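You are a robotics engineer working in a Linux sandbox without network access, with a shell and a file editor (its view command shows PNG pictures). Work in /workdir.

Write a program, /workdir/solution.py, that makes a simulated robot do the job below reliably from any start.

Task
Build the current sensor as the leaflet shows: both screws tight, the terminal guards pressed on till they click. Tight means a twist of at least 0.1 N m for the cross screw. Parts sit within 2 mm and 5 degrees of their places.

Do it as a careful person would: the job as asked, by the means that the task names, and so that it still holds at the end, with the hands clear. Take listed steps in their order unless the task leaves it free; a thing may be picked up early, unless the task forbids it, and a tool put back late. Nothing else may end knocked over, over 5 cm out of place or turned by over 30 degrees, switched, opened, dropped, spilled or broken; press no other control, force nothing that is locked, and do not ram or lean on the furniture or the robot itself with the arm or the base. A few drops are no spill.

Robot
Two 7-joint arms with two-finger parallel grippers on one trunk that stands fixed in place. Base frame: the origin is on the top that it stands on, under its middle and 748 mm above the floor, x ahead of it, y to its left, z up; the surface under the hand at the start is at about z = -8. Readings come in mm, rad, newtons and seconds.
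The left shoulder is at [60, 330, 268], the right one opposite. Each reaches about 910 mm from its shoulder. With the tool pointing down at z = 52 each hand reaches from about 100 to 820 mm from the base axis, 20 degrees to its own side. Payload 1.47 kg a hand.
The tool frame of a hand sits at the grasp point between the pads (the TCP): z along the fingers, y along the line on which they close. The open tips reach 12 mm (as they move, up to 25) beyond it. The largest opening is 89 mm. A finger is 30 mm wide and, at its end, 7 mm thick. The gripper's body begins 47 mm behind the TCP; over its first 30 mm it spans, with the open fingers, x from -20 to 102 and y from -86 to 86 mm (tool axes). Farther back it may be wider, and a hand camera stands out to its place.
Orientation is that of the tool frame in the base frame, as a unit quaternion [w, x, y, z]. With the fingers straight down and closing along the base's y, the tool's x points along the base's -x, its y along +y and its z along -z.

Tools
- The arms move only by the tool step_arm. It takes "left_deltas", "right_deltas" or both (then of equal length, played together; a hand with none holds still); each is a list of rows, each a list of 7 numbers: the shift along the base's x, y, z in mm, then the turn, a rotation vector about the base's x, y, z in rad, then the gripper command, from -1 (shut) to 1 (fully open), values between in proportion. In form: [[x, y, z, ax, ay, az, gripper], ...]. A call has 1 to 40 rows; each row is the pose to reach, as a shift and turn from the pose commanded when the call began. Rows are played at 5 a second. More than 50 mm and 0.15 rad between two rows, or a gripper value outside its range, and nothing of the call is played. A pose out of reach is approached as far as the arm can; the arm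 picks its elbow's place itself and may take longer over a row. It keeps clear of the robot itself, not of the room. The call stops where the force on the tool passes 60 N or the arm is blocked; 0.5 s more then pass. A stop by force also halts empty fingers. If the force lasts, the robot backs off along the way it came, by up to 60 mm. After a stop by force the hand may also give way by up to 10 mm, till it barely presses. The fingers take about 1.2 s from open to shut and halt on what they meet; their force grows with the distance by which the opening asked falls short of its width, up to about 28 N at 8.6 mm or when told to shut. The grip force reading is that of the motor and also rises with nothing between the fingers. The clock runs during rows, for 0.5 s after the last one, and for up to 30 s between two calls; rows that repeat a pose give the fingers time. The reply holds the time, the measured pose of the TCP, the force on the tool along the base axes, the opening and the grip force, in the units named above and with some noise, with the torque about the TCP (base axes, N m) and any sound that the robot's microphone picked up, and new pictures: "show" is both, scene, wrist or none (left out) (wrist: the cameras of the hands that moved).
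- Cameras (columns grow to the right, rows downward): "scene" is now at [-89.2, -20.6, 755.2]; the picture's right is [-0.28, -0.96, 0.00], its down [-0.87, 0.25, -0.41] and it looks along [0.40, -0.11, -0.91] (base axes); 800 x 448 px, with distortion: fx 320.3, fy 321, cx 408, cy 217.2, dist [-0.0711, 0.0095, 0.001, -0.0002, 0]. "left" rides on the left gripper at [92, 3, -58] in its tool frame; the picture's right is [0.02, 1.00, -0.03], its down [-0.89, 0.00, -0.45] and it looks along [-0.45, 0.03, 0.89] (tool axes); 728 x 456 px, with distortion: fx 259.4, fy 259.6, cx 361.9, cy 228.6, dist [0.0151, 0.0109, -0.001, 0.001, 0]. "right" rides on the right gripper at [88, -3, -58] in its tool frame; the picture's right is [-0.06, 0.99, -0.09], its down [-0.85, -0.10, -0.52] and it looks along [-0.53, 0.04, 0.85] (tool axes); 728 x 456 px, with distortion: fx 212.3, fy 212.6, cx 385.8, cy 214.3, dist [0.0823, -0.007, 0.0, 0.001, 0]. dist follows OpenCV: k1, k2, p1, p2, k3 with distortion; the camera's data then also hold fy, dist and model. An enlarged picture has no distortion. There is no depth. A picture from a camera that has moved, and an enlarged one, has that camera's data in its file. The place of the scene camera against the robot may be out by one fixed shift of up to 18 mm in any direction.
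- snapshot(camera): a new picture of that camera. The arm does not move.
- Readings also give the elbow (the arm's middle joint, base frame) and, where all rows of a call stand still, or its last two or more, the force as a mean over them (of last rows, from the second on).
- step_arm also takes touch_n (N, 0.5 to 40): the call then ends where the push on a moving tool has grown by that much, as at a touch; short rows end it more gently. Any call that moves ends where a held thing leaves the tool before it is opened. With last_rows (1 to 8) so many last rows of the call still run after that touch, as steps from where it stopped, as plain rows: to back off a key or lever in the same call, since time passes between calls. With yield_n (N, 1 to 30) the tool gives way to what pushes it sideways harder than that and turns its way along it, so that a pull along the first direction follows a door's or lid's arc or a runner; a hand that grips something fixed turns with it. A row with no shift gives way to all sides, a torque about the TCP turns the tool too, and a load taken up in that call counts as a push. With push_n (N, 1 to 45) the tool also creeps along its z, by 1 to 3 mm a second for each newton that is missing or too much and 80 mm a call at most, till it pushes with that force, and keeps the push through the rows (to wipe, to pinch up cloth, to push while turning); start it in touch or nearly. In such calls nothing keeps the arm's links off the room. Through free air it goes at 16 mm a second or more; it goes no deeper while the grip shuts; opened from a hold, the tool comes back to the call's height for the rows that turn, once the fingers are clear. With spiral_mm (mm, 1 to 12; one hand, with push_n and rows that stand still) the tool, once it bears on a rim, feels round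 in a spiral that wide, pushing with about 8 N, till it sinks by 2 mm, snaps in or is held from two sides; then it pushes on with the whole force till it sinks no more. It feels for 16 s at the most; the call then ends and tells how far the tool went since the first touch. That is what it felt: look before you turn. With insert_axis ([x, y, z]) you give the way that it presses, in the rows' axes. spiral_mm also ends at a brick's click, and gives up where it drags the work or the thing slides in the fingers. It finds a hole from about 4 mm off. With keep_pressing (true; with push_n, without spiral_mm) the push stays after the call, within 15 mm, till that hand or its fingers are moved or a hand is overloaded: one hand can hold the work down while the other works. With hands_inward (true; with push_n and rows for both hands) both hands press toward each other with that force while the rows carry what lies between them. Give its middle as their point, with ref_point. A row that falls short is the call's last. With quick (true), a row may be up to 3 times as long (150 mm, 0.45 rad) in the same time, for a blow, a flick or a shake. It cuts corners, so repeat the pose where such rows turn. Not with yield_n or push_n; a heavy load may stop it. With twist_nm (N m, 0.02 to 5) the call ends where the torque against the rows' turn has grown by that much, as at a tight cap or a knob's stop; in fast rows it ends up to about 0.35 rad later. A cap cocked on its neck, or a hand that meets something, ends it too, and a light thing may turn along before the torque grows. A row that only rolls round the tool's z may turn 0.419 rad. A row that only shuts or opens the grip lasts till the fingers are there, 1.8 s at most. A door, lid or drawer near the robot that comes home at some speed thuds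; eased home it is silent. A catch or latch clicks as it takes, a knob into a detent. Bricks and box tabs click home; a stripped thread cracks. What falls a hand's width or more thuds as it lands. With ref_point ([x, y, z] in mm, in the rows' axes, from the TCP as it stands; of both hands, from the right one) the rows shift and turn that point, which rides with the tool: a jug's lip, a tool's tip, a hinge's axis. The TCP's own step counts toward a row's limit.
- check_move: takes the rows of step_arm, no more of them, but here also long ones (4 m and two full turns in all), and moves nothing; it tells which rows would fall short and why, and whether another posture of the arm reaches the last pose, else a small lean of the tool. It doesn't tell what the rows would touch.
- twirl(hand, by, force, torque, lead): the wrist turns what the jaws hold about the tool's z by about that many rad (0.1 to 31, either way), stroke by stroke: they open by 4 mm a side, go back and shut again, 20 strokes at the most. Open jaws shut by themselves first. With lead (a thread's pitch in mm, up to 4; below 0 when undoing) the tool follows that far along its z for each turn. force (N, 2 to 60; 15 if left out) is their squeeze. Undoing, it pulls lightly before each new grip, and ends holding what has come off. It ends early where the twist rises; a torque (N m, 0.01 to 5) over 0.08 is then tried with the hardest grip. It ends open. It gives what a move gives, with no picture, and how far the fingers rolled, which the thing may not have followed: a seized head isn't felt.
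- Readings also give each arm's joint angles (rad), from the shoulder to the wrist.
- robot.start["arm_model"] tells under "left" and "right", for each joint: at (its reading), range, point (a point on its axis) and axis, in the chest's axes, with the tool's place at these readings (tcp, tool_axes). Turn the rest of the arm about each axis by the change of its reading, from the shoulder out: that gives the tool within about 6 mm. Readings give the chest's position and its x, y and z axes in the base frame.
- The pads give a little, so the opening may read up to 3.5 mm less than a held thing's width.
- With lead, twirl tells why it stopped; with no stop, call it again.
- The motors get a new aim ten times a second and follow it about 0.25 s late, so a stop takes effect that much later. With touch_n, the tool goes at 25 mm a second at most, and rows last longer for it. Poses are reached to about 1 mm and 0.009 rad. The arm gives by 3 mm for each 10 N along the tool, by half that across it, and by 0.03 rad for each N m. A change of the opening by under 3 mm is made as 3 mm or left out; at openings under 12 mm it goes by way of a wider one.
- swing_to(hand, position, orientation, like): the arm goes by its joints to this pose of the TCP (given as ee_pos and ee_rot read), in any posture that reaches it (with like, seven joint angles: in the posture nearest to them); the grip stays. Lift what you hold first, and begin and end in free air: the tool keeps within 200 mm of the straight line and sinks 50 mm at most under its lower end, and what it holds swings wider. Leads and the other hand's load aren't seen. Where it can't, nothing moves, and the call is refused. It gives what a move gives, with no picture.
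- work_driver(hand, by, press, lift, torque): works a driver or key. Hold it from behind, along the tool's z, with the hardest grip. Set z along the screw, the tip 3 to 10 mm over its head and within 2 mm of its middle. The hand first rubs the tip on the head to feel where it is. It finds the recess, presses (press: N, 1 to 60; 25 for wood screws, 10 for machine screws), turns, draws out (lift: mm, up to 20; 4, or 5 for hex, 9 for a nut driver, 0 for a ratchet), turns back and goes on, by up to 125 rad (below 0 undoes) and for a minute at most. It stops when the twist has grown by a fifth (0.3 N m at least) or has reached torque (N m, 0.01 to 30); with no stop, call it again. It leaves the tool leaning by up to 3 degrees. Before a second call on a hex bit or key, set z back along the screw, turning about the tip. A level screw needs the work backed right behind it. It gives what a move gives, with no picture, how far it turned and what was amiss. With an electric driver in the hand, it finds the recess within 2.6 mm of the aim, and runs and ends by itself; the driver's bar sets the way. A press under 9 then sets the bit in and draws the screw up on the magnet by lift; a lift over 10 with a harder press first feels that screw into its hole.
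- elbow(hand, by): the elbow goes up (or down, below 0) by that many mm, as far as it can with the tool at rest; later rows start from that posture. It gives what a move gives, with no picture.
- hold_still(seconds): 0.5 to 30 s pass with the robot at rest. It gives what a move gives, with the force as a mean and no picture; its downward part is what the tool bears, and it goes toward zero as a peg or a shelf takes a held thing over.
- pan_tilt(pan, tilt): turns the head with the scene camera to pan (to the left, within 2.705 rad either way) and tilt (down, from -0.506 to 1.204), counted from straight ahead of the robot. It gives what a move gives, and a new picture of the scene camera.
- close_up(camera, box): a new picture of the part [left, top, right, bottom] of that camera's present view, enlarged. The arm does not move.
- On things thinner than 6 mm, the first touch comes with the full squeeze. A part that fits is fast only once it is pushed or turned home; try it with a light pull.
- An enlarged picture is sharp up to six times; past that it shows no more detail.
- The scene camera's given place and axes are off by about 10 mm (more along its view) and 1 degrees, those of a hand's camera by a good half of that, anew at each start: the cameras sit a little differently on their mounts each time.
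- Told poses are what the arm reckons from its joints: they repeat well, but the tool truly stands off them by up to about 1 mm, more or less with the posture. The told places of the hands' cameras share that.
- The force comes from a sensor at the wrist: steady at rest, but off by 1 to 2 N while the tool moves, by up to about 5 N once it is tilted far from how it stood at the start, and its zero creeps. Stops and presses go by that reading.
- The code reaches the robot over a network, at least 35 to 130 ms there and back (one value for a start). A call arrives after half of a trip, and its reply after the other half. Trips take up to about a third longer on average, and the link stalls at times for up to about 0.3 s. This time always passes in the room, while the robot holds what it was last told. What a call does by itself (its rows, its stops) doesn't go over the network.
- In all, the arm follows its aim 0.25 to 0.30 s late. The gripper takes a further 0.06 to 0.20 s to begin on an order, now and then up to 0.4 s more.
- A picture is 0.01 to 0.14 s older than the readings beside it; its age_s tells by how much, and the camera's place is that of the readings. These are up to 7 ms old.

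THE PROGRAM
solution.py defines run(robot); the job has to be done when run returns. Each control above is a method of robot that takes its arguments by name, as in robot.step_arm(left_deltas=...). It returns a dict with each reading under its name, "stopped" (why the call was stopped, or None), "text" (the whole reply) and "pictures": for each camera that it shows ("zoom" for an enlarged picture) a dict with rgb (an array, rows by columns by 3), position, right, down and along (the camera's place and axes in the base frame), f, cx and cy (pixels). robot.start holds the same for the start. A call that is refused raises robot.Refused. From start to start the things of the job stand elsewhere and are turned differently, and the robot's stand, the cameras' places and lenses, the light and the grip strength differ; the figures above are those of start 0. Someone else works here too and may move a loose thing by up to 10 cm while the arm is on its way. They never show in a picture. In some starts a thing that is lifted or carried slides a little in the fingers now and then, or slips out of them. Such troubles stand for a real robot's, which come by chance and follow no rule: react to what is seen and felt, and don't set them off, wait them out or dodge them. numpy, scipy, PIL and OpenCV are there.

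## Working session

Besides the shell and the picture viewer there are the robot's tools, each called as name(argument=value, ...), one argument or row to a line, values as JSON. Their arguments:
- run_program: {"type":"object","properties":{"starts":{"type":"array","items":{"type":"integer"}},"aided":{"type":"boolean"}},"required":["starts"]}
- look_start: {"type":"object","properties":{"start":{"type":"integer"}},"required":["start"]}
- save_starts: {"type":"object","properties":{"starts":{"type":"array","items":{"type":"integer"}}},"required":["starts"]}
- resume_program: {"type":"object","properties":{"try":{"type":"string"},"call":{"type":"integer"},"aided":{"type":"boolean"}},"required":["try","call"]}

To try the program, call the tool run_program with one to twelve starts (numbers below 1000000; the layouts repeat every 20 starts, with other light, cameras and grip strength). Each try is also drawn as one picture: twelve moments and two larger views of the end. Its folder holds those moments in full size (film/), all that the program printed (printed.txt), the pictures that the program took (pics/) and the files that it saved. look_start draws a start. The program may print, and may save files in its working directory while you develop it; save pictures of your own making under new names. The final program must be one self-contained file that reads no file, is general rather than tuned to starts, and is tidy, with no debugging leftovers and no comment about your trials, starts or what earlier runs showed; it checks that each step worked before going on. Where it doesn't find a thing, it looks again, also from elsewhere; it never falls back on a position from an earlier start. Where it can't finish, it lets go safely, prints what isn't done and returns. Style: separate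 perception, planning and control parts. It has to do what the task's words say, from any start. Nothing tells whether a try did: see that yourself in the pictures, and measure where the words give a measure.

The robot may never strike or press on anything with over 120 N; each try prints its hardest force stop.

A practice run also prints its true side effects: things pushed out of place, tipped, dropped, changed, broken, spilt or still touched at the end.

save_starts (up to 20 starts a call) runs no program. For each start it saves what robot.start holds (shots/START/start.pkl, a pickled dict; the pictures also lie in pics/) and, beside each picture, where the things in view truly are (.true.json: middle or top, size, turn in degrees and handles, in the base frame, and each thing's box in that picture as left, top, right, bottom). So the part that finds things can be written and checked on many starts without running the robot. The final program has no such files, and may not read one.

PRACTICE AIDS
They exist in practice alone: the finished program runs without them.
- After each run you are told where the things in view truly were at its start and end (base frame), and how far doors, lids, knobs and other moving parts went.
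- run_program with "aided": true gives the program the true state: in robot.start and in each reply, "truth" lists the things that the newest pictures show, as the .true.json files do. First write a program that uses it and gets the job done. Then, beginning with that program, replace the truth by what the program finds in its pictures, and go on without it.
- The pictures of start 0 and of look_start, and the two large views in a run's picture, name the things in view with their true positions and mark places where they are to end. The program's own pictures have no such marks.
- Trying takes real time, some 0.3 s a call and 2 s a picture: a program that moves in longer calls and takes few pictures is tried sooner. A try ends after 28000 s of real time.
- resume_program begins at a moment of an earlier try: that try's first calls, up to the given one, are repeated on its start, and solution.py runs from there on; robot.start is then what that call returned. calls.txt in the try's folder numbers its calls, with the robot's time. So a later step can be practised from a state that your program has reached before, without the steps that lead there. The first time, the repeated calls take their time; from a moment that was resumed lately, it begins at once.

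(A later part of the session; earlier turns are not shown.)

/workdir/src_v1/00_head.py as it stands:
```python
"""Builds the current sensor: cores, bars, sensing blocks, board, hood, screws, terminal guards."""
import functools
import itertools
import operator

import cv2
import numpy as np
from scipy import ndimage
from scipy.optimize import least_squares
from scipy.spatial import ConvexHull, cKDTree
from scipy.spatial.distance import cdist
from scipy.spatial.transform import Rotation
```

```bash
cd /workdir; cat src/00_head.py src/10_geom.py src/15_shape.py src/16_models.py
```

```text
"""Builds the current sensor: cores, bars, sensing blocks, board, hood, screws, terminal guards."""
import copy
import functools
import itertools
import operator

import cv2
import numpy as np
from scipy import ndimage
from scipy.optimize import least_squares
from scipy.spatial import ConvexHull, cKDTree
from scipy.spatial.distance import cdist
from scipy.spatial.transform import Rotation
# ----------------------------------------------------------------------------------------------
# Geometry (poses are 4 x 4 matrices, lengths in mm)
# ----------------------------------------------------------------------------------------------

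EX, EY, EZ = np.eye(3)
AXES = (EX, EY, EZ, -EX, -EY, -EZ)
QUARTER = np.pi / 2
first = operator.itemgetter(0)


def best_of(scored, count):
    return sorted(scored, key=first, reverse=True)[:count]


def unit(v):
    v = np.asarray(v, float)
    return v / (np.linalg.norm(v, axis=-1, keepdims=True) + 1e-12)


def norm(v):
    return float(np.linalg.norm(v))


def wrap(angle, period=2 * np.pi):
    return (angle + period / 2) % period - period / 2


def rot(vector):
    return cv2.Rodrigues(np.asarray(vector, float))[0]


def rotvec(matrix):
    return Rotation.from_matrix(matrix[:3, :3]).as_rotvec()


def pose(position=(0, 0, 0), rotation=None):
    T = np.eye(4)
    T[:3, 3] = position
    if rotation is not None:
        T[:3, :3] = rotation
    return T


def turn(vector):
    return pose(rotation=rot(vector))


def inverse(T):
    return pose(-T[:3, :3].T @ T[:3, 3], T[:3, :3].T)


def apply(T, points):
    return np.asarray(points, float) @ T[:3, :3].T + T[:3, 3]


def shifted(T, shift):
    return pose(T[:3, 3] + shift, T[:3, :3])


def swung(T, point, spin):
    """Pose T turned by a rotation vector about a point."""
    return pose(point) @ turn(spin) @ shifted(T, -point)


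def heading(T):
    return float(np.arctan2(T[1, 0], T[0, 0]))


def tilt(T):
    return float(np.arccos(np.clip(T[2, 2], -1, 1)))


def difference(A, B):
    """The shift and the rotation vector that lead from pose A to pose B."""
    return B[:3, 3] - A[:3, 3], rotvec(B[:3, :3] @ A[:3, :3].T)


def tool_down(position, yaw, pitch=0.0):
    """A tool pose with the fingers down and its x along yaw; pitch leans the hand away from its camera."""
    return pose(position, rot(EZ * yaw) @ rot(EY * -pitch) @ np.diag([1.0, -1.0, -1.0]))
# ----------------------------------------------------------------------------------------------
# Models of the things
# ----------------------------------------------------------------------------------------------

class Shape:
    """A rigid thing as convex solids, with samples of the edges that a camera can see on it."""

    def __init__(self, spacing=2.0, fringe=-0.06, roughness=0.25):
        self.spacing, self.fringe, self.roughness = spacing, fringe, roughness
        self.points, self.tangents = np.zeros((0, 3)), np.zeros((0, 3))
        self.rounds = np.zeros((0, 4))
        self.solids, self.corners = [], []

    def _fractions(self, length, least=1):
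        n = max(least, int(length / self.spacing + 0.371))
        return (np.arange(n) + 0.5) / n

    def _add(self, points, tangents):
        self.points = np.vstack([self.points, points])
        self.tangents = np.vstack([self.tangents, np.broadcast_to(tangents, points.shape)])

    def line(self, a, b):
        a, b = np.array(a, float), np.array(b, float)
        self._add(a + self._fractions(norm(b - a))[:, None] * (b - a), unit(b - a))

    def loop(self, corners):
        for a, b in zip(corners, np.roll(corners, 1, 0)):
            self.line(a, b)

    def circle(self, x, y, z, radius):
        angles = 2 * np.pi * self._fractions(2 * np.pi * radius, 12)
        ring = np.stack([np.cos(angles), np.sin(angles), 0 * angles], 1)
        self._add((x, y, z) + radius * ring, np.cross(EZ, ring))

    def solid(self, corners):
        corners = np.array(corners, float)
        self.solids.append(np.unique(ConvexHull(corners).equations.round(6), axis=0))
        self.corners.append(corners)

    def prism(self, outline, low, high, edges="tbs"):
        """An upright solid; edges names those that show: t(op), b(ottom), s(ides)."""
        bottom, top = lifted(outline, low), lifted(outline, high)
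        self.solid([*bottom, *top])
        if "t" in edges:
            self.loop(top)
        if "b" in edges:
            self.loop(bottom)
        if "s" in edges:
            for a, b in zip(bottom, top):
                self.line(a, b)

    def cylinder(self, x, y, low, high, radius, top_radius=None, edges="ts"):
        top_radius = radius if top_radius is None else top_radius
        self.solid([*lifted(disc(x, y, radius), low), *lifted(disc(x, y, top_radius), high)])
        if "t" in edges:
            self.circle(x, y, high, top_radius)
        if "b" in edges:
            self.circle(x, y, low, radius)
        if "s" in edges:
            a, b = np.array([x, y, low, radius]), np.array([x, y, high, top_radius])
            self.rounds = np.vstack([self.rounds, a + self._fractions(high - low, 2)[:, None] * (b - a)])

    def scaled(self, scale):
        shape = Shape(self.spacing, self.fringe, self.roughness)
        shape.points, shape.tangents, shape.rounds = self.points * scale, self.tangents, self.rounds * scale
        shape.solids = [planes * (1, 1, 1, scale) for planes in self.solids]
        shape.corners = [corners * scale for corners in self.corners]
        return shape

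    def joined(self, other, shift):
        """This shape together with another one, which is shifted against it."""
        shape = self.scaled(1.0)
        shape._add(other.points + shift, other.tangents)
        for corners in other.corners:
            shape.solid(corners + shift)
        return shape

    def bounds(self):
        corners = np.vstack(self.corners)
        return np.array([corners.min(0), corners.max(0)])

    @property
    def box(self):
        return np.array(box_corners(*self.bounds.T))

    def edges(self, eye):
        """Edge samples and their tangents, with the outlines of round parts as seen from eye."""
        centres, radii = self.rounds[:, :3], self.rounds[:, 3:]
        side = radii * unit(np.cross(EZ, eye - centres))
        return (np.vstack([self.points, centres + side, centres - side]),
                np.vstack([self.tangents, np.tile(EZ, (2 * len(centres), 1))]))

    def hides(self, points, eye, grown):
        """Which points lie behind the solids, grown by so many mm, as seen from eye."""
        hidden = np.zeros(len(points), bool)
        for planes in self.solids:
            far = planes[:, :3] @ eye + planes[:, 3] - grown
            if far.max() < 0:
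                continue
            near = points @ planes[:, :3].T + planes[:, 3] - grown
            crossing = near / np.where(np.abs(near - far) < 1e-9, 1e-9, near - far)
            enters = np.where(near > 0, np.where(far > 0, 2, crossing), 0).max(1)
            leaves = np.where((far > 0) & (near <= 0), crossing, 1).min(1)
            hidden |= enters < leaves
        return hidden

    def distance(self, points):
        """About how far points lie outside the solids (below 0: inside)."""
        return np.min([(points @ planes[:, :3].T + planes[:, 3]).max(-1) for planes in self.solids], 0)


def lifted(outline, z):
    return np.array([(x, y, z) for x, y in outline], float)


def disc(x, y, radius):
    return [(x + radius * np.cos(a), y + radius * np.sin(a)) for a in np.arange(12) * np.pi / 6]


def rectangle(half_x, half_y, x=0.0, y=0.0, chamfer=0.0):
    corners = []
    for k, (sx, sy) in enumerate(((1, 1), (-1, 1), (-1, -1), (1, -1))):
        pair = [(x + sx * half_x, y + sy * (half_y - chamfer)), (x + sx * (half_x - chamfer), y + sy * half_y)]
        corners += pair[::-1 if k % 2 else 1] if chamfer else pair[:1]
    return corners
SIGNS = (-1, 1)

# Sizes at scale 1. The base's x runs along it, its y toward the two pins, its z up from its underside.
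PITCH, STUD_Y, PIN, SCREW_X = 42.52, 41.6, (21.26, 14.18), 70.4
FLOOR_Z, PEDESTAL_Z, STUD_Z, LEDGE_Z, TOWER_Z = 3.8, 10.45, 23.16, 28.3, 32.43
BAR_THICKNESS, GUARD_HEIGHT, HOOD_HEIGHT, HOOD_WALL, HOOD_PAD = 3.75, 13.23, 21.6, 2.84, 5.65
CONNECTOR_Y, CONNECTOR_RADIUS = -7.55, 7.0
HEAD_RADIUS, HEAD_HEIGHT, SHANK, SHAFT = 5.15, 3.8, 11.33, 92.0
PLATE_THICKNESS = 10.0
FULL_GAP = 88.8


def base_shape():
    s = Shape(2.5)
    s.prism(rectangle(81.2, 49.08), 0, FLOOR_Z, "t")
    for x in (-PITCH, 0, PITCH):
        s.loop(lifted(rectangle(17.05, 10.73, x), 7.93))
        s.loop(lifted(rectangle(15.3, 8.75, x), 7.93))
        for k in SIGNS:
            s.prism(rectangle(8.34, 7.89, x, k * 40.21), FLOOR_Z, PEDESTAL_Z, "ts")
            s.cylinder(x, k * STUD_Y, PEDESTAL_Z + 4, STUD_Z - 1, 2.82, edges="s")
            s.circle(x, k * STUD_Y, STUD_Z, 1.89)
    for k in SIGNS:
        s.cylinder(k * PIN[0], PIN[1], FLOOR_Z, LEDGE_Z, 3.73)
        s.cylinder(k * PIN[0], PIN[1], LEDGE_Z, 33.0, 1.86, edges="s")
        s.prism(rectangle(7.12, 23.26, k * SCREW_X, 0, 1.9), FLOOR_Z, TOWER_Z, "ts")
        s.prism(rectangle(1.79, 20.69, k * 61.48), FLOOR_Z, LEDGE_Z, "ts")
        s.circle(k * SCREW_X, 0, TOWER_Z - 0.6, 2.9)
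    return s


def fixture_shape():
    """The blue plate with its frame; the origin lies on the plate, under the base."""
    s = Shape(4.0)
    x, y = 87.55, 53.45
    s.prism(rectangle(x + 24.5, y + 12.5), -PLATE_THICKNESS, 0, "t")
    s.loop(lifted(rectangle(x, y), 4.55))
    s.loop(lifted(rectangle(x + 8.82, y + 8.82, chamfer=3.08), 4.55))
    for k in SIGNS:
        s.prism(rectangle(4.4, y + 5.7, k * (x + 4.41)), 0, 4.55, "")
        s.prism(rectangle(x + 5.7, 4.4, 0, k * (y + 4.41)), 0, 4.55, "")
        for j in SIGNS:
            s.cylinder(k * (x + 16.79), j * (y + 0.67), 0, 2.62, 4.38, edges="t")
    return s


def core_shape():
    s = Shape(1.0)
    x, y, gap, floor, top = 14.12, 7.52, 8.52, 5.62, 22.65
    outline = [(-x, 0), (x, 0), (x, top), (gap, top), (gap, floor), (-gap, floor), (-gap, top), (-x, top)]
    for k in SIGNS:
        s.loop([(a, k * y, b) for a, b in outline])
        s.prism(rectangle((x - gap) / 2, y, k * (x + gap) / 2), 0, top, "")
    for a, b in outline:
        s.line((a, -y, b), (a, y, b))
    s.prism(rectangle(x, y), 0, floor, "")
    return s


def bar_shape():
    s = Shape(1.5)
    s.prism(rectangle(50.17, 7.64, chamfer=1.9), 0, BAR_THICKNESS, "tb")
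    for k in SIGNS:
        for z in (0, BAR_THICKNESS):
            s.circle(k * STUD_Y, 0, z, 3.1)
    return s


def block_shape():
    s = Shape(1.0)
    for k in SIGNS:
        s.prism(rectangle(12.15, 1.2, 0, k * 9.04), 0.2, 13.35)
    s.prism(rectangle(8.12, 7.84), 0, 13.6, "tb")
    for x in (-4.26, 0, 4.26):
        s.loop(lifted(rectangle(1.19, 3.8, x), 13.6))
    return s


def board_shape():
    s = Shape(2.0)
    s.prism(rectangle(62.45, 20.79, chamfer=1.9), 0, 1.9, "t")
    for k in SIGNS:
        s.circle(k * PIN[0], PIN[1], 1.9, 2.24)
        s.prism(rectangle(3.88, 2.88, k * 42.45, -1.89), 1.9, 2.88, "t")
    s.cylinder(0, CONNECTOR_Y, 1.9, 17.8, CONNECTOR_RADIUS, edges="s")
    for radius in (4.75, 6.15):
        s.circle(0, CONNECTOR_Y, 19.1, radius)
    return s


def hood_shape():
    s = Shape(2.5)
    x, y = 80.83, 26.5
    s.prism(rectangle(x, y), HOOD_HEIGHT - HOOD_WALL, HOOD_HEIGHT, "t")
    s.circle(0, CONNECTOR_Y, HOOD_HEIGHT, 8.34)
    for k in SIGNS:
        s.circle(k * SCREW_X, 0, HOOD_HEIGHT, 3.27)
        s.prism(rectangle(x, HOOD_WALL / 2, 0, k * (y - HOOD_WALL / 2)), 0, HOOD_HEIGHT, "")
        s.prism(rectangle(8.7, y, k * (x - 8.7)), HOOD_HEIGHT - HOOD_PAD, HOOD_HEIGHT, "")
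        s.line((-x, k * y, 0), (x, k * y, 0))
        for j in SIGNS:
            s.line((j * x, k * y, 0), (j * x, k * y, HOOD_HEIGHT))
    return s


def guard_shape():
    s = Shape(1.5)
    s.prism(rectangle(54.8, 6.6), 9.45, GUARD_HEIGHT)
    s.prism(rectangle(54.8, 6.6, chamfer=1.9), 0, 9.45, "b")
    for x in (-PITCH, 0, PITCH):
        s.circle(x, 0, 0, 3.25)
    return s


def screw_shape():
    """The origin lies under the head, z points from the tip to the head."""
    s = Shape(0.6)
    s.cylinder(0, 0, 0, HEAD_HEIGHT - 1, HEAD_RADIUS, edges="sb")
    s.cylinder(0, 0, HEAD_HEIGHT - 1, HEAD_HEIGHT, HEAD_RADIUS, 4.07, edges="t")
    s.cylinder(0, 0, 1 - SHANK, 0, 2.79, edges="s")
    s.cylinder(0, 0, -SHANK, 1 - SHANK, 1.94, 2.79, edges="b")
    return s


def driver_shape():
    """The origin lies at the handle's front end, z points from the tip to the handle, which is flatter along x."""
    s = Shape(2.0, roughness=1.0)
    profile = [(2, 11.0), (7, 12.2), (17, 11.2), (24, 11.6), (44, 14.8), (64, 15.4), (88, 15.5), (97, 12.5), (102, 5.0)]
    for (low, radius), (high, top_radius) in zip(profile, profile[1:]):
        s.cylinder(0, 0, low, high, radius, top_radius, "st" if high == 24 else "s")
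    s.circle(0, 0, 85.5, 15.6)
    s.cylinder(0, 0, -SHAFT, 2, 2.6, edges="s")
    s.corners = [corners * (0.92, 1, 1) for corners in s.corners]
    return s


def tip_shape():
    """The screwdriver's shaft; the origin lies at its point."""
    s = Shape(0.6)
    s.cylinder(0, 0, 0, 3.2, 0.6, 2.45, edges="sb")
    s.cylinder(0, 0, 3.2, 13.6, 2.45, edges="st")
    s.spacing = 1.5
    s.cylinder(0, 0, 13.6, SHAFT - 25, 2.6, edges="s")
    return s


def rack_shape(half_span, half_length, height):
    s = Shape(2.5)
    for k in SIGNS:
        s.prism(rectangle(4.0, half_length, k * half_span), 0, height)
    s.prism(rectangle(half_span - 4.0, 4.0), 0, 4.0, "tb")
    return s


def holder_shape():
    s = Shape(1.5)
    s.prism(rectangle(34.1, 13.3, chamfer=1.9), 0, 13.25, "tb")
    for k in SIGNS:
        s.circle(k * 17.0, 0, 12.5, 3.2)
    return s


def tip_reach(gap):
    """How far the fingertips reach beyond the TCP at this opening."""
    return np.sqrt(55.0 ** 2 - (gap / 2 - 9.0) ** 2) - 30.0


def fingers_shape():
    """The pads and plates of the fully open fingers, in the tool frame."""
    s = Shape(1.0)
    for k, (face, half, end, radius) in itertools.product(SIGNS, ((44.7, 14.8, 10.45, 2.9), (51.72, 16.07, 11.86, 4.2))):
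        arc = [(half - radius * (1 - np.cos(a)), end - radius * (1 - np.sin(a))) for a in np.linspace(0, np.pi / 2, 4)]
        outline = [(half, -18), *arc, *[(-x, z) for x, z in arc[::-1]], (-half, -18)]
        front, back = ([(x, k * y, z) for x, z in outline] for y in (face, 46.4))
        s.solid(front + back)
        for a, b in [*zip(front, front[1:]), (front[3], back[3])]:
            s.line(a, b)
    return s


def box_corners(x, y, z):
    return list(itertools.product(x, y, z))


def hand_boxes(gap):
    """The gripper as boxes in the tool frame: finger plates, their backs, links, body and camera."""
    tip, boxes = tip_reach(gap), []
    for x, y, z in (((-16, 16), (0, 7), (tip - 40, tip)), ((-8, 8), (7, 13.5), (tip - 40, tip - 8)),
                    ((-15, 15), (1, 34), (-50, tip - 41))):
        boxes += [(x, sorted(k * (gap / 2 + v) for v in y), z) for k in SIGNS]
    width = 62 + 0.27 * gap
    return boxes + [((-22, 22), (-54, 54), (-80, -47)), ((-10, 10), (-width, width), (-90, -40)),
                    ((-40, 40), (-50, 50), (-165, -80)), ((66, 104), (-20, 20), (-96, -56))]


@functools.lru_cache(None)
def hand_shape(gap):
    s = Shape(fringe=0.7)
    s.gap = gap  # DEV
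    for box in hand_boxes(gap):
        s.solid(box_corners(*box))
    return s
```

```bash
cd /workdir; cat src/17_kinds.py src/18_world.py src/28_track.py
```

```text
NONE = (0, 0)
HALF_TURN = turn(np.pi * EZ)


class Kind:
    """A kind of thing: its model, how it looks from above and how it may lie.

    A pattern lists frames round one middle: colour, weight, outer half sizes and inner half sizes.
    A rest is a height and a turn; odd rests are those of a thing that has tumbled.
    """

    def __init__(self, name, count, shape, pattern, rests=((0, (0, 0, 0)),), odd_rests=(), same=(HALF_TURN,), sized=True):
        self.name, self.count, self.shape, self.pattern, self.sized = name, count, shape, pattern, sized
        self.rests, self.odd_rests = rests, odd_rests
        self.colour = pattern[0][0]
        self.symmetries = [np.eye(4), *same]
        self.rest = turn(rests[0][1])
        self.small = np.ptp(shape.bounds, axis=0).max() < 40
        self.round = len(shape.rounds) > 0 and not shape.rounds[:, :2].any()


def rack_kind(name, half_span, half_length, height):
    rails = (half_span + 4, half_length), (half_span - 4, 99)
    pattern = (("light", 1.2, *rails), ("light", -0.6, (half_span - 8, half_length), (99, 8)),
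               ("light", -0.6, (half_span + 18, half_length + 14), (half_span + 10, half_length + 6)))
    return Kind(name, 1, rack_shape(half_span, half_length, height), pattern, sized=False)


SCREW_LEAN = 1.32
ON_OTHER_FACES = [(0, k * QUARTER * EX) for k in (1, 2)] + [(0, QUARTER * EY)]
CORE = Kind("core", 3, core_shape(),
            (("other", 1, (11, 8), NONE), ("other", -0.7, (31, 28), (23, 20)), ("blue", -1, (11, 8), NONE),
             ("warm", -1, (11, 8), NONE), ("light", -0.35, (11, 8), NONE)), odd_rests=ON_OTHER_FACES)
BAR = Kind("bar", 3, bar_shape(), (("warm", 1, (47, 5), NONE), ("warm", -0.6, (60, 15), (53, 10))),
           [(0, 0 * EY), (12, 0 * EY), (0, 0.13 * EY), (0, -0.13 * EY), (0, 0.21 * EY), (0, -0.21 * EY)],
           [(0, k * angle * EX) for k in SIGNS for angle in (0.6, 0.95)] + [(0, QUARTER * EX)],
           (HALF_TURN, turn(np.pi * EX), turn(np.pi * EY)))
BLOCK = Kind("sensing block", 3, block_shape(), (("blue", 1.1, (11, 9), NONE), ("blue", -1, (27, 25), (20, 18))),
             odd_rests=ON_OTHER_FACES)
BOARD = Kind("board", 1, board_shape(), (("laminate", 1.2, (60, 19), NONE), ("laminate", -1, (71, 29), (65, 23))),
             [(0, 0 * EY), (4, 0 * EY), (10, 0 * EY)] + [(0, k * v) for k in SIGNS for v in (0.1 * EY, 0.17 * EX)],
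             same=())
HOOD = Kind("hood", 1, hood_shape(), (("light", 1, (78, 24), NONE), ("light", -0.9, (100, 46), (92, 38))), same=())
SCREW = Kind("screw", 2, screw_shape(),
             (("other", 1.1, (4, 4), NONE), ("other", -0.8, (16, 16), (11, 11)), ("blue", -1, (4, 4), NONE),
              ("warm", -1, (4, 4), NONE)), [(0, SCREW_LEAN * EY)], [(0, np.pi * EY)], same=())
GUARD = Kind("terminal guard", 2, guard_shape(), (("warm", 1, (52, 6), NONE), ("warm", -0.6, (66, 19), (59, 13))),
             odd_rests=[(0, k * 0.11 * EY) for k in SIGNS] + [(10, 0 * EY)] + ON_OTHER_FACES[:2])
DRIVER = Kind("screwdriver", 1, driver_shape().scaled(0.99),
              (("dark", 0.5, (28, 11), NONE), ("warm", 0.7, (50, 8), (34, 99)), ("warm", -1, (25, 11), NONE)),
              [(0, QUARTER * EY)], same=())
HOLDER = Kind("screw holder", 1, holder_shape(), (("light", 1, (32, 12), NONE), ("light", -1.5, (47, 27), (40, 20))),
              sized=False)
KINDS = (rack_kind("bar rack", 28.1, 62.2, 12.0), rack_kind("board rack", 45.1, 20.0, 10.0), HOLDER, DRIVER,
         HOOD, BOARD, GUARD, BAR, BLOCK, CORE, SCREW)
FIXTURE_PATTERN = (("dark", 0.3, (78, 46), NONE), ("blue", -0.4, (78, 46), NONE), ("light", 0.25, (96, 62), (88, 54)),
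                   ("dark", -0.2, (96, 62), (88, 54)), ("blue", 0.45, (111, 60), (98, 60)),
                   ("blue", -0.3, (125, 80), (114, 72)))
CERTAIN, SURE, LIKELY, ODD_REST_DOUBT = 0.68, 0.55, 0.33, 0.12
CEILING = 880.0


class Thing:
    """A thing on the table: its kind, its model and the pose in which it was last seen."""

    def __init__(self, kind, shape, T, trust=1.0):
        self.kind, self.shape, self.pose, self.trust = kind, shape, T, trust
        self.seat = None
        self.secured = self.tight = False

    @property
    def centre(self):
        return apply(self.pose, np.mean(self.shape.bounds, 0))

    @property
    def radius(self):
        return norm(np.diff(self.shape.bounds, axis=0)) / 2

    @property
    def screen(self):
        return self.shape, self.pose


def box_distance(points, low, high):
    outside = np.maximum(np.subtract(low, points), points - high)
    return np.linalg.norm(np.maximum(outside, 0), axis=-1) + np.minimum(outside.max(-1), 0)


def post_distance(points, x, y, radius, top):
    return np.maximum(np.hypot(points[..., 0] - x, points[..., 1] - y) - radius, points[..., 2] - top)


def mast_distance(points):
    """How far points are from the mast that bears the scene camera, with its foot and bracket."""
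    lean = -0.14 * np.maximum(points[..., 2] - 100, 0)
    return np.min([post_distance(points, 0, 0, 50, 38), post_distance(points, 0, 0, 37, 100),
                   box_distance(points, (-105, -21, 80), (75, 21, 107)), post_distance(points, lean, 0, 28, 900),
                   np.linalg.norm(points - (-110, 0, 760), axis=-1) - 90], 0)


def column_distance(points, sides=SIGNS):
    """How far points are from the columns on which the arms stand."""
    return np.min([[post_distance(points, 60, 330 * k, 52, 330), post_distance(points, 60, 330 * k, 64, 25),
                    post_distance(points, -5, 330 * k, 45, 70),
                    box_distance(points, (-30, 330 * k - 66, -20), (137, 330 * k + 66, 0))] for k in sides], (0, 1))


class Backdrop:
    """The leaflet, the bins and the shelves behind the fixture, as a field of distances in the fixture's frame."""

    STEP, NEAREST, SHELVES = 10.0, 130.0, 430.0
    X, Y, Z = np.arange(-750, 751, STEP), np.arange(-100, 451, STEP), np.arange(-10, 401, STEP)

    def __init__(self, front=165.0, bins=False):
        """For each x, front tells at which y the table ends being free, and bins whether a bin stands there."""
        depth = self.Y - np.broadcast_to(front, self.X.shape)[:, None]
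        heights = np.where(np.reshape(bins, (-1, 1)), 100, np.minimum(1.5 * depth, 290))
        heights = np.where(self.Y >= self.SHELVES, 1e3, np.where(depth < 0, -99, heights))
        self.field = ndimage.distance_transform_edt(self.Z > heights[..., None], self.STEP) - 3

    def distance(self, points):
        cells = (np.reshape(points, (-1, 3)) - (self.X[0], self.Y[0], self.Z[0])) / self.STEP
        return ndimage.map_coordinates(self.field, cells.T, order=1, mode="nearest").reshape(np.shape(points)[:-1])


class World:
    """What is known about the table and the things on it."""

    def __init__(self):
        self.table = -5.0
        self.scale = 1.0
        self.fixture, self.base = Thing(None, fixture_shape(), np.eye(4)), Thing(None, base_shape(), np.eye(4))
        self.things = [self.fixture, self.base]
        self.backdrop = Backdrop()
        self.base_home, self.homes = None, {}
        self.surveyed = False
        self.empty_spots, self.strays = [], []

    def resize(self, scale):
        self.base.shape = self.base.shape.scaled(scale / self.scale)
        self.scale = scale

    def shape(self, kind):
        return kind.shape.scaled(self.scale if kind.sized else 1.0)

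    def loose(self, kind):
        return [thing for thing in self.things if thing.kind is kind and thing.seat is None]

    def fitted(self, kind=None):
        return [thing for thing in self.things if thing.seat is not None and kind in (None, thing.kind)]

    def fitted_at(self, kind, seat):
        return next((t for t in self.fitted(kind) if norm(t.seat[:2, 3] - seat[:2, 3]) < 5), None)

    def forget(self, thing):
        """Gives a thing up for lost; if that was close to the sensor, it may lie on it."""
        self.things.remove(thing)
        self.surveyed = False
        if self.on_fixture(thing.centre, 30):
            self.strays.append(thing)

    def take_note(self, found):
        """Adds things that were found; of each kind the likeliest stay."""
        found = [t for t in found if all(t.kind is not kind or norm((t.centre - spot)[:2]) > 12
                                         for kind, spot in self.empty_spots)]
        for kind in KINDS:
            known = [t for t in self.loose(kind) if all(norm(t.centre - f.centre) > 14 for f in found if f.kind is kind)]
            ranked = sorted(known + [t for t in found if t.kind is kind], key=lambda t: -t.trust)
            self.things = [t for t in self.things if t not in self.loose(kind)]
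            self.things += ranked[:kind.count - len(self.fitted(kind))]

    def on_fixture(self, point, margin=0.0):
        return (np.abs(apply(inverse(self.fixture.pose), point)) < self.fixture.shape.bounds[1] + margin)[:2].all()

    def near(self, point, reach, skip=()):
        return [t for t in self.things if t not in skip and norm(t.centre - point) < reach + t.radius]

    def move_base(self, T):
        self.base.pose = T
        for thing in self.fitted():
            thing.pose = T @ thing.seat

    def backdrop_distance(self, points):
        return self.backdrop.distance(apply(inverse(self.fixture.pose), points))

    def is_open(self, point):
        """Whether a part could lie at this point of the table."""
        point = np.append(point[:2], self.table)
        free = min(mast_distance(point), column_distance(point), self.backdrop_distance(point), point[0] + 40)
        return free > 3 and abs(apply(inverse(self.fixture.pose), point)[0]) < 620

    def room_distance(self, points):
        """How far points are from the table top and from all that is tall, but for the arms."""
        heights = points[..., 2]
        return np.min([heights - self.table, CEILING - heights, mast_distance(points), self.backdrop_distance(points)], 0)

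    def distance(self, points, skip=()):
        """How far points are from the room, the arms' columns and the boxes round the things."""
        found = np.minimum(self.room_distance(points), column_distance(points))
        low = points[..., 2] < self.table + 130
        for thing in self.things:
            if thing not in skip and low.any():
                local = apply(inverse(thing.pose), points[low])
                found[low] = np.minimum(found[low], box_distance(local, *thing.shape.bounds))
        return found
def screens_round(world, thing):
    return [t.screen for t in world.near(thing.centre, thing.radius + 25, [thing])]


def find_again(picture, thing, reach):
    """Looks for a resting thing within reach of its last pose, turned as it was."""
    crop = picture.cropped(apply(thing.pose, thing.shape.box), reach + 6)
    _, T = best_shift(crop, thing.shape, thing.pose, reach, spread=crop.spread(thing.centre, 1.3))
    _, T = swivelled(crop, thing.shape, T, 1.5 / thing.radius, 2, 0.5)
    lean = 0.04 if tilt(thing.pose) > 0.03 or len(thing.kind.rests) > 1 else 0.005
    return fit_pose([crop], thing.shape, T, (4, 4, 50 * lean, lean, lean, 0.1), 1.5 if thing.kind.small else 2.5)


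def intrusion(thing, T, world):
    """How deep the thing would stick in the table or in other things at this pose."""
    points = apply(T, np.vstack([thing.shape.points, [corners.mean(0) for corners in thing.shape.corners]]))
    sure = [t for t in world.near(points.mean(0), thing.radius, [thing]) if t.trust > SURE]
    return max(0, world.table - points[:, 2].min(), *(-t.shape.distance(apply(inverse(t.pose), points)).min() for t in sure))


def fit_resting(pictures, thing, T, world):
    """The exact pose of a resting thing near pose T; it lies flat on the table unless the pictures tell otherwise."""
    screens = screens_round(world, thing)
    fit = fit_pose(pictures, thing.shape, T, (3, 3, 3, 0.1, 0.1, 0.1), 1.8, screens)
    flat = flattened(thing.kind, thing.shape, fit.pose, world.table, pictures[0].eye)
    if flat is not None:
        lying = fit_pose(pictures, thing.shape, flat, (3, 3, 0.3, 0, 0, 0.1), 1.1, screens)
        lying.merit += 0.05
        fit = likeliest([fit, lying])
    fit.pose = unrolled(thing.kind, fit.pose)
    fit.merit -= 0.15 * np.clip(intrusion(thing, fit.pose, world) - 1.2, 0, 3)
    return fit


def find_on_table(pictures, thing, world):
    """Finds a thing that lies on the table near its last pose, on whichever face."""
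    kind = thing.kind
    fits = [fit_resting(pictures, thing, best_place(pictures, thing.shape, thing.pose, 8, 4)[1], world)]
    pixel = pictures[0].project(apply(thing.pose, pattern_middle(kind, thing.shape)))
    for rests in (kind.rests, *([rest] for rest in kind.odd_rests)):
        T = best_fit(pictures[:1], kind, world, pixel, bearing(thing), rests, screens_round(world, thing), 13).pose
        fits.append(fit_resting(pictures, thing, T, world))
        fits[-1].merit += 0.02 * (rests is kind.rests)
    return likeliest(fits)


def find_anyhow(pictures, thing, world, reach):
    """Finds a thing that lies in any way, also tipped or on other things, within reach of its last place."""
    random, kind, shape = np.random.default_rng(0), thing.kind, thing.shape
    rests, guesses = [*kind.rests, *kind.odd_rests], []
    heights = (8, 45) if world.on_fixture(thing.centre) else (0, 14)
    for _ in range(2000):
        yaw = random.uniform(0, 2 * np.pi) if kind.small else np.pi * random.integers(2) + random.normal(0, reach / 100)
        lean = rot(random.normal(0, random.uniform(0, min(16 / thing.radius, 0.5)), 3) * (1, 1, 0))
        rest = 0, rotvec(lean @ rot(rests[random.integers(len(rests))][1]))
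        T = resting_pose(kind, shape, rest, (world.table + random.uniform(*heights)) * EZ, bearing(thing) + yaw)
        middle = apply(T, shape.bounds.mean(0))
        T = shifted(T, pictures[0].at_height(pictures[0].project(thing.centre), middle[2]) - middle)
        guesses.append(best_shift(pictures[0], shape, T, reach, spread=pictures[0].spread(thing.centre, 2)))

    def rated(T, depth):
        score, T = best_place(pictures, shape, T, 3, depth)
        return score - 0.03 * np.clip(intrusion(thing, T, world) - 1.5, 0, 3), T

    def jolted(T, size):
        return rated(swung(T, apply(T, shape.bounds.mean(0)), T[:3, :3] @ random.normal(0, size / girths)), 5)

    girths = np.sqrt(thing.radius ** 2 - np.ptp(shape.bounds, axis=0) ** 2 / 4)
    guesses = [rated(T, 15) for _, T in [(1, thing.pose), *best_of(guesses, 150)]]
    for count, size in ((40, 2.5), (24, 1.8), (14, 1.2), (8, 0.8)):
        guesses = best_of(guesses, count)
        for _ in range(8):
            guesses = [max(guess, jolted(guess[1], size), key=first) for guess in guesses]
    return likeliest(fit_resting(pictures, thing, T, world) for _, T in guesses)


def find_resting(pictures, thing, world, reach):
    """Finds a resting thing in close pictures from several places."""
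    fit = find_on_table(pictures, thing, world)
    if fit.support < 0.82 or world.on_fixture(thing.centre):
        fit.merit += 0.03
        other = find_anyhow(pictures, thing, world, reach)
        log('anyhow', *[(round(f.support, 2), round(f.merit, 2), f.pose[:3, 3], round(np.degrees(tilt(f.pose)))) for f in (fit, other)])  # DEV
        fit = likeliest([fit, other])
    return fit


def find_in_hand(pictures, thing, tool):
    """The pose of a thing between the pads, where it can slide and swivel."""
    frame = tool @ pose((0, 0, 20))
    spin = 0.1 if thing.kind in (BOARD, SCREW) else 0.01
    snug = (0.1, 0.2, 0.1, 0.003, 0.003, spin) if thing.kind.small else (0.3, 0.3, 0.3, 0.005, 0.01, spin)
    fit = fit_pose(pictures, thing.shape, thing.pose, snug, 1.0, frame=frame)
    if fit.support > 0.72:
        return fit
    spreads, guesses = [p.spread(thing.centre, 1) for p in pictures], []
    downward = unit(tool[2, 1] * tool[:3, 1] - EZ)
    slides = np.vstack([np.outer(np.arange(-1, 13), way) for way in [tool[:3, 2], downward][:1 + (tool[2, 2] > -0.95)]])
    swivels = np.arange(-10, 11) * min(0.05, 2 / thing.radius)
    for slide, swivel, twist in itertools.product(slides, swivels, np.arange(-2, 3) * 0.025 if thing.kind is BOARD else [0]):
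        T = shifted(frame @ turn((0, swivel, twist)) @ inverse(frame) @ thing.pose, slide)
        guesses.append((sum(best_shift(p, thing.shape, T, 0, spread=s)[0] for p, s in zip(pictures, spreads)), T))
    slid = max((fit_pose(pictures, thing.shape, T, (0.5, 0.3, 1, 0.005, 0.05, spin), 1.5, frame=frame)
                for _, T in best_of(guesses, 4)), key=lambda f: f.support)
    log('slid?', fit.support, slid.support)  # DEV
    return slid if slid.support > np.clip(0.78, fit.support + 0.07, fit.support + 0.2) else fit


def find_base_again(picture, world):
    """The pose of the base, which has some play in the fixture; a hood that sits on it counts with it."""
    base, height = world.base, world.base_home[2, 3]
    shape, screens = base.shape, screens_round(world, base)
    for hood in world.fitted(HOOD):
        if hood.secured:
            shape, screens = shape.joined(hood.shape, hood.seat[:3, 3]), [s for s in screens if s[0] is not hood.shape]

    def refined(T):
        fit = fit_pose([picture], shape, T, (2, 2, 0.3, 0.002, 0.002, 0.02), 1.5, screens)
        if abs(fit.pose[2, 3] - height) < 1.3:
            return fit
        return fit_pose([picture], shape, shifted(T, (height - T[2, 3]) * EZ), (2, 2, 0, 0, 0, 0.02), 1.5, screens)

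    fits = [refined(base.pose)]
    if fits[0].support < 0.62:
        spread = picture.spread(base.centre, 1)
        fits.append(refined(max((best_shift(picture, shape, base.pose @ turn(spin * EZ), 10, screens, spread)
                                 for spin in np.linspace(-0.07, 0.07, 11)), key=first)[1]))
    return max(fits, key=lambda fit: fit.support)


def triangulate(pictures, shape, guess, anchor, reach, screens=()):
    """Finds a round shape that points at anchor, near a guessed point: in one picture, then along that ray in the other."""
    def pointing(point):
        return pose(point, rot(np.cross(EZ, unit(anchor - point))))

    spreads = [p.spread(guess, 0.6) for p in pictures]
    point = best_shift(pictures[0], shape, pointing(guess), reach, screens, spreads[0])[1][:3, 3]
    ray = unit(point - pictures[0].eye)
    guesses = [pointing(point + ray * (depth + (guess - point) @ ray)) for depth in np.arange(-reach, reach, 0.5)]
    T = max(guesses, key=lambda T: best_shift(pictures[1], shape, T, 0, spread=spreads[1])[0] - 0.01 * norm(T[:3, 3] - guess))
    return fit_pose(pictures, shape, T, (1, 1, 1, 0.02, 0.02, 0), 1.2, screens, pose(T[:3, 3]))


def screw_hole(screw, world):
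    return apply(world.base.pose, (*screw.seat[:2, 3], HOOD_TOP * world.scale))


def find_standing_screw(pictures, screw, world):
    """Fits a screw that stands in its hole; also gives the height of its head over the hood."""
    hole = screw_hole(screw, world)
    fit = max((fit_pose(pictures, screw.shape, pose(hole + height * EZ), (1, 1, 1, 0.02, 0.02, 0), 1.5,
                        screens_round(world, screw)) for height in range(7)), key=lambda f: f.support)
    return fit, fit.pose[2, 3] - hole[2]


def find_screw(pictures, screw, world, tip):
    """Fits a screw under the screwdriver's tip; also gives the height of its head over the hood."""
    hole, screens = screw_hole(screw, world), [t.screen for t in world.fitted(HOOD)] + [(tip_shape(), tip)]
    fit = max((triangulate(pictures, screw.shape, hole + height * EZ, hole + 1e4 * EZ, 9, screens)
               for height in (0, 4)), key=lambda f: f.support)
    return fit, fit.pose[2, 3] - hole[2]


def find_tip(pictures, guess, tool, scale):
    """Fits the shaft of the held screwdriver, which may have slid or swivelled between the pads."""
    return triangulate(pictures, tip_shape().scaled(scale), guess, tool[:3, 3], 22)
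```

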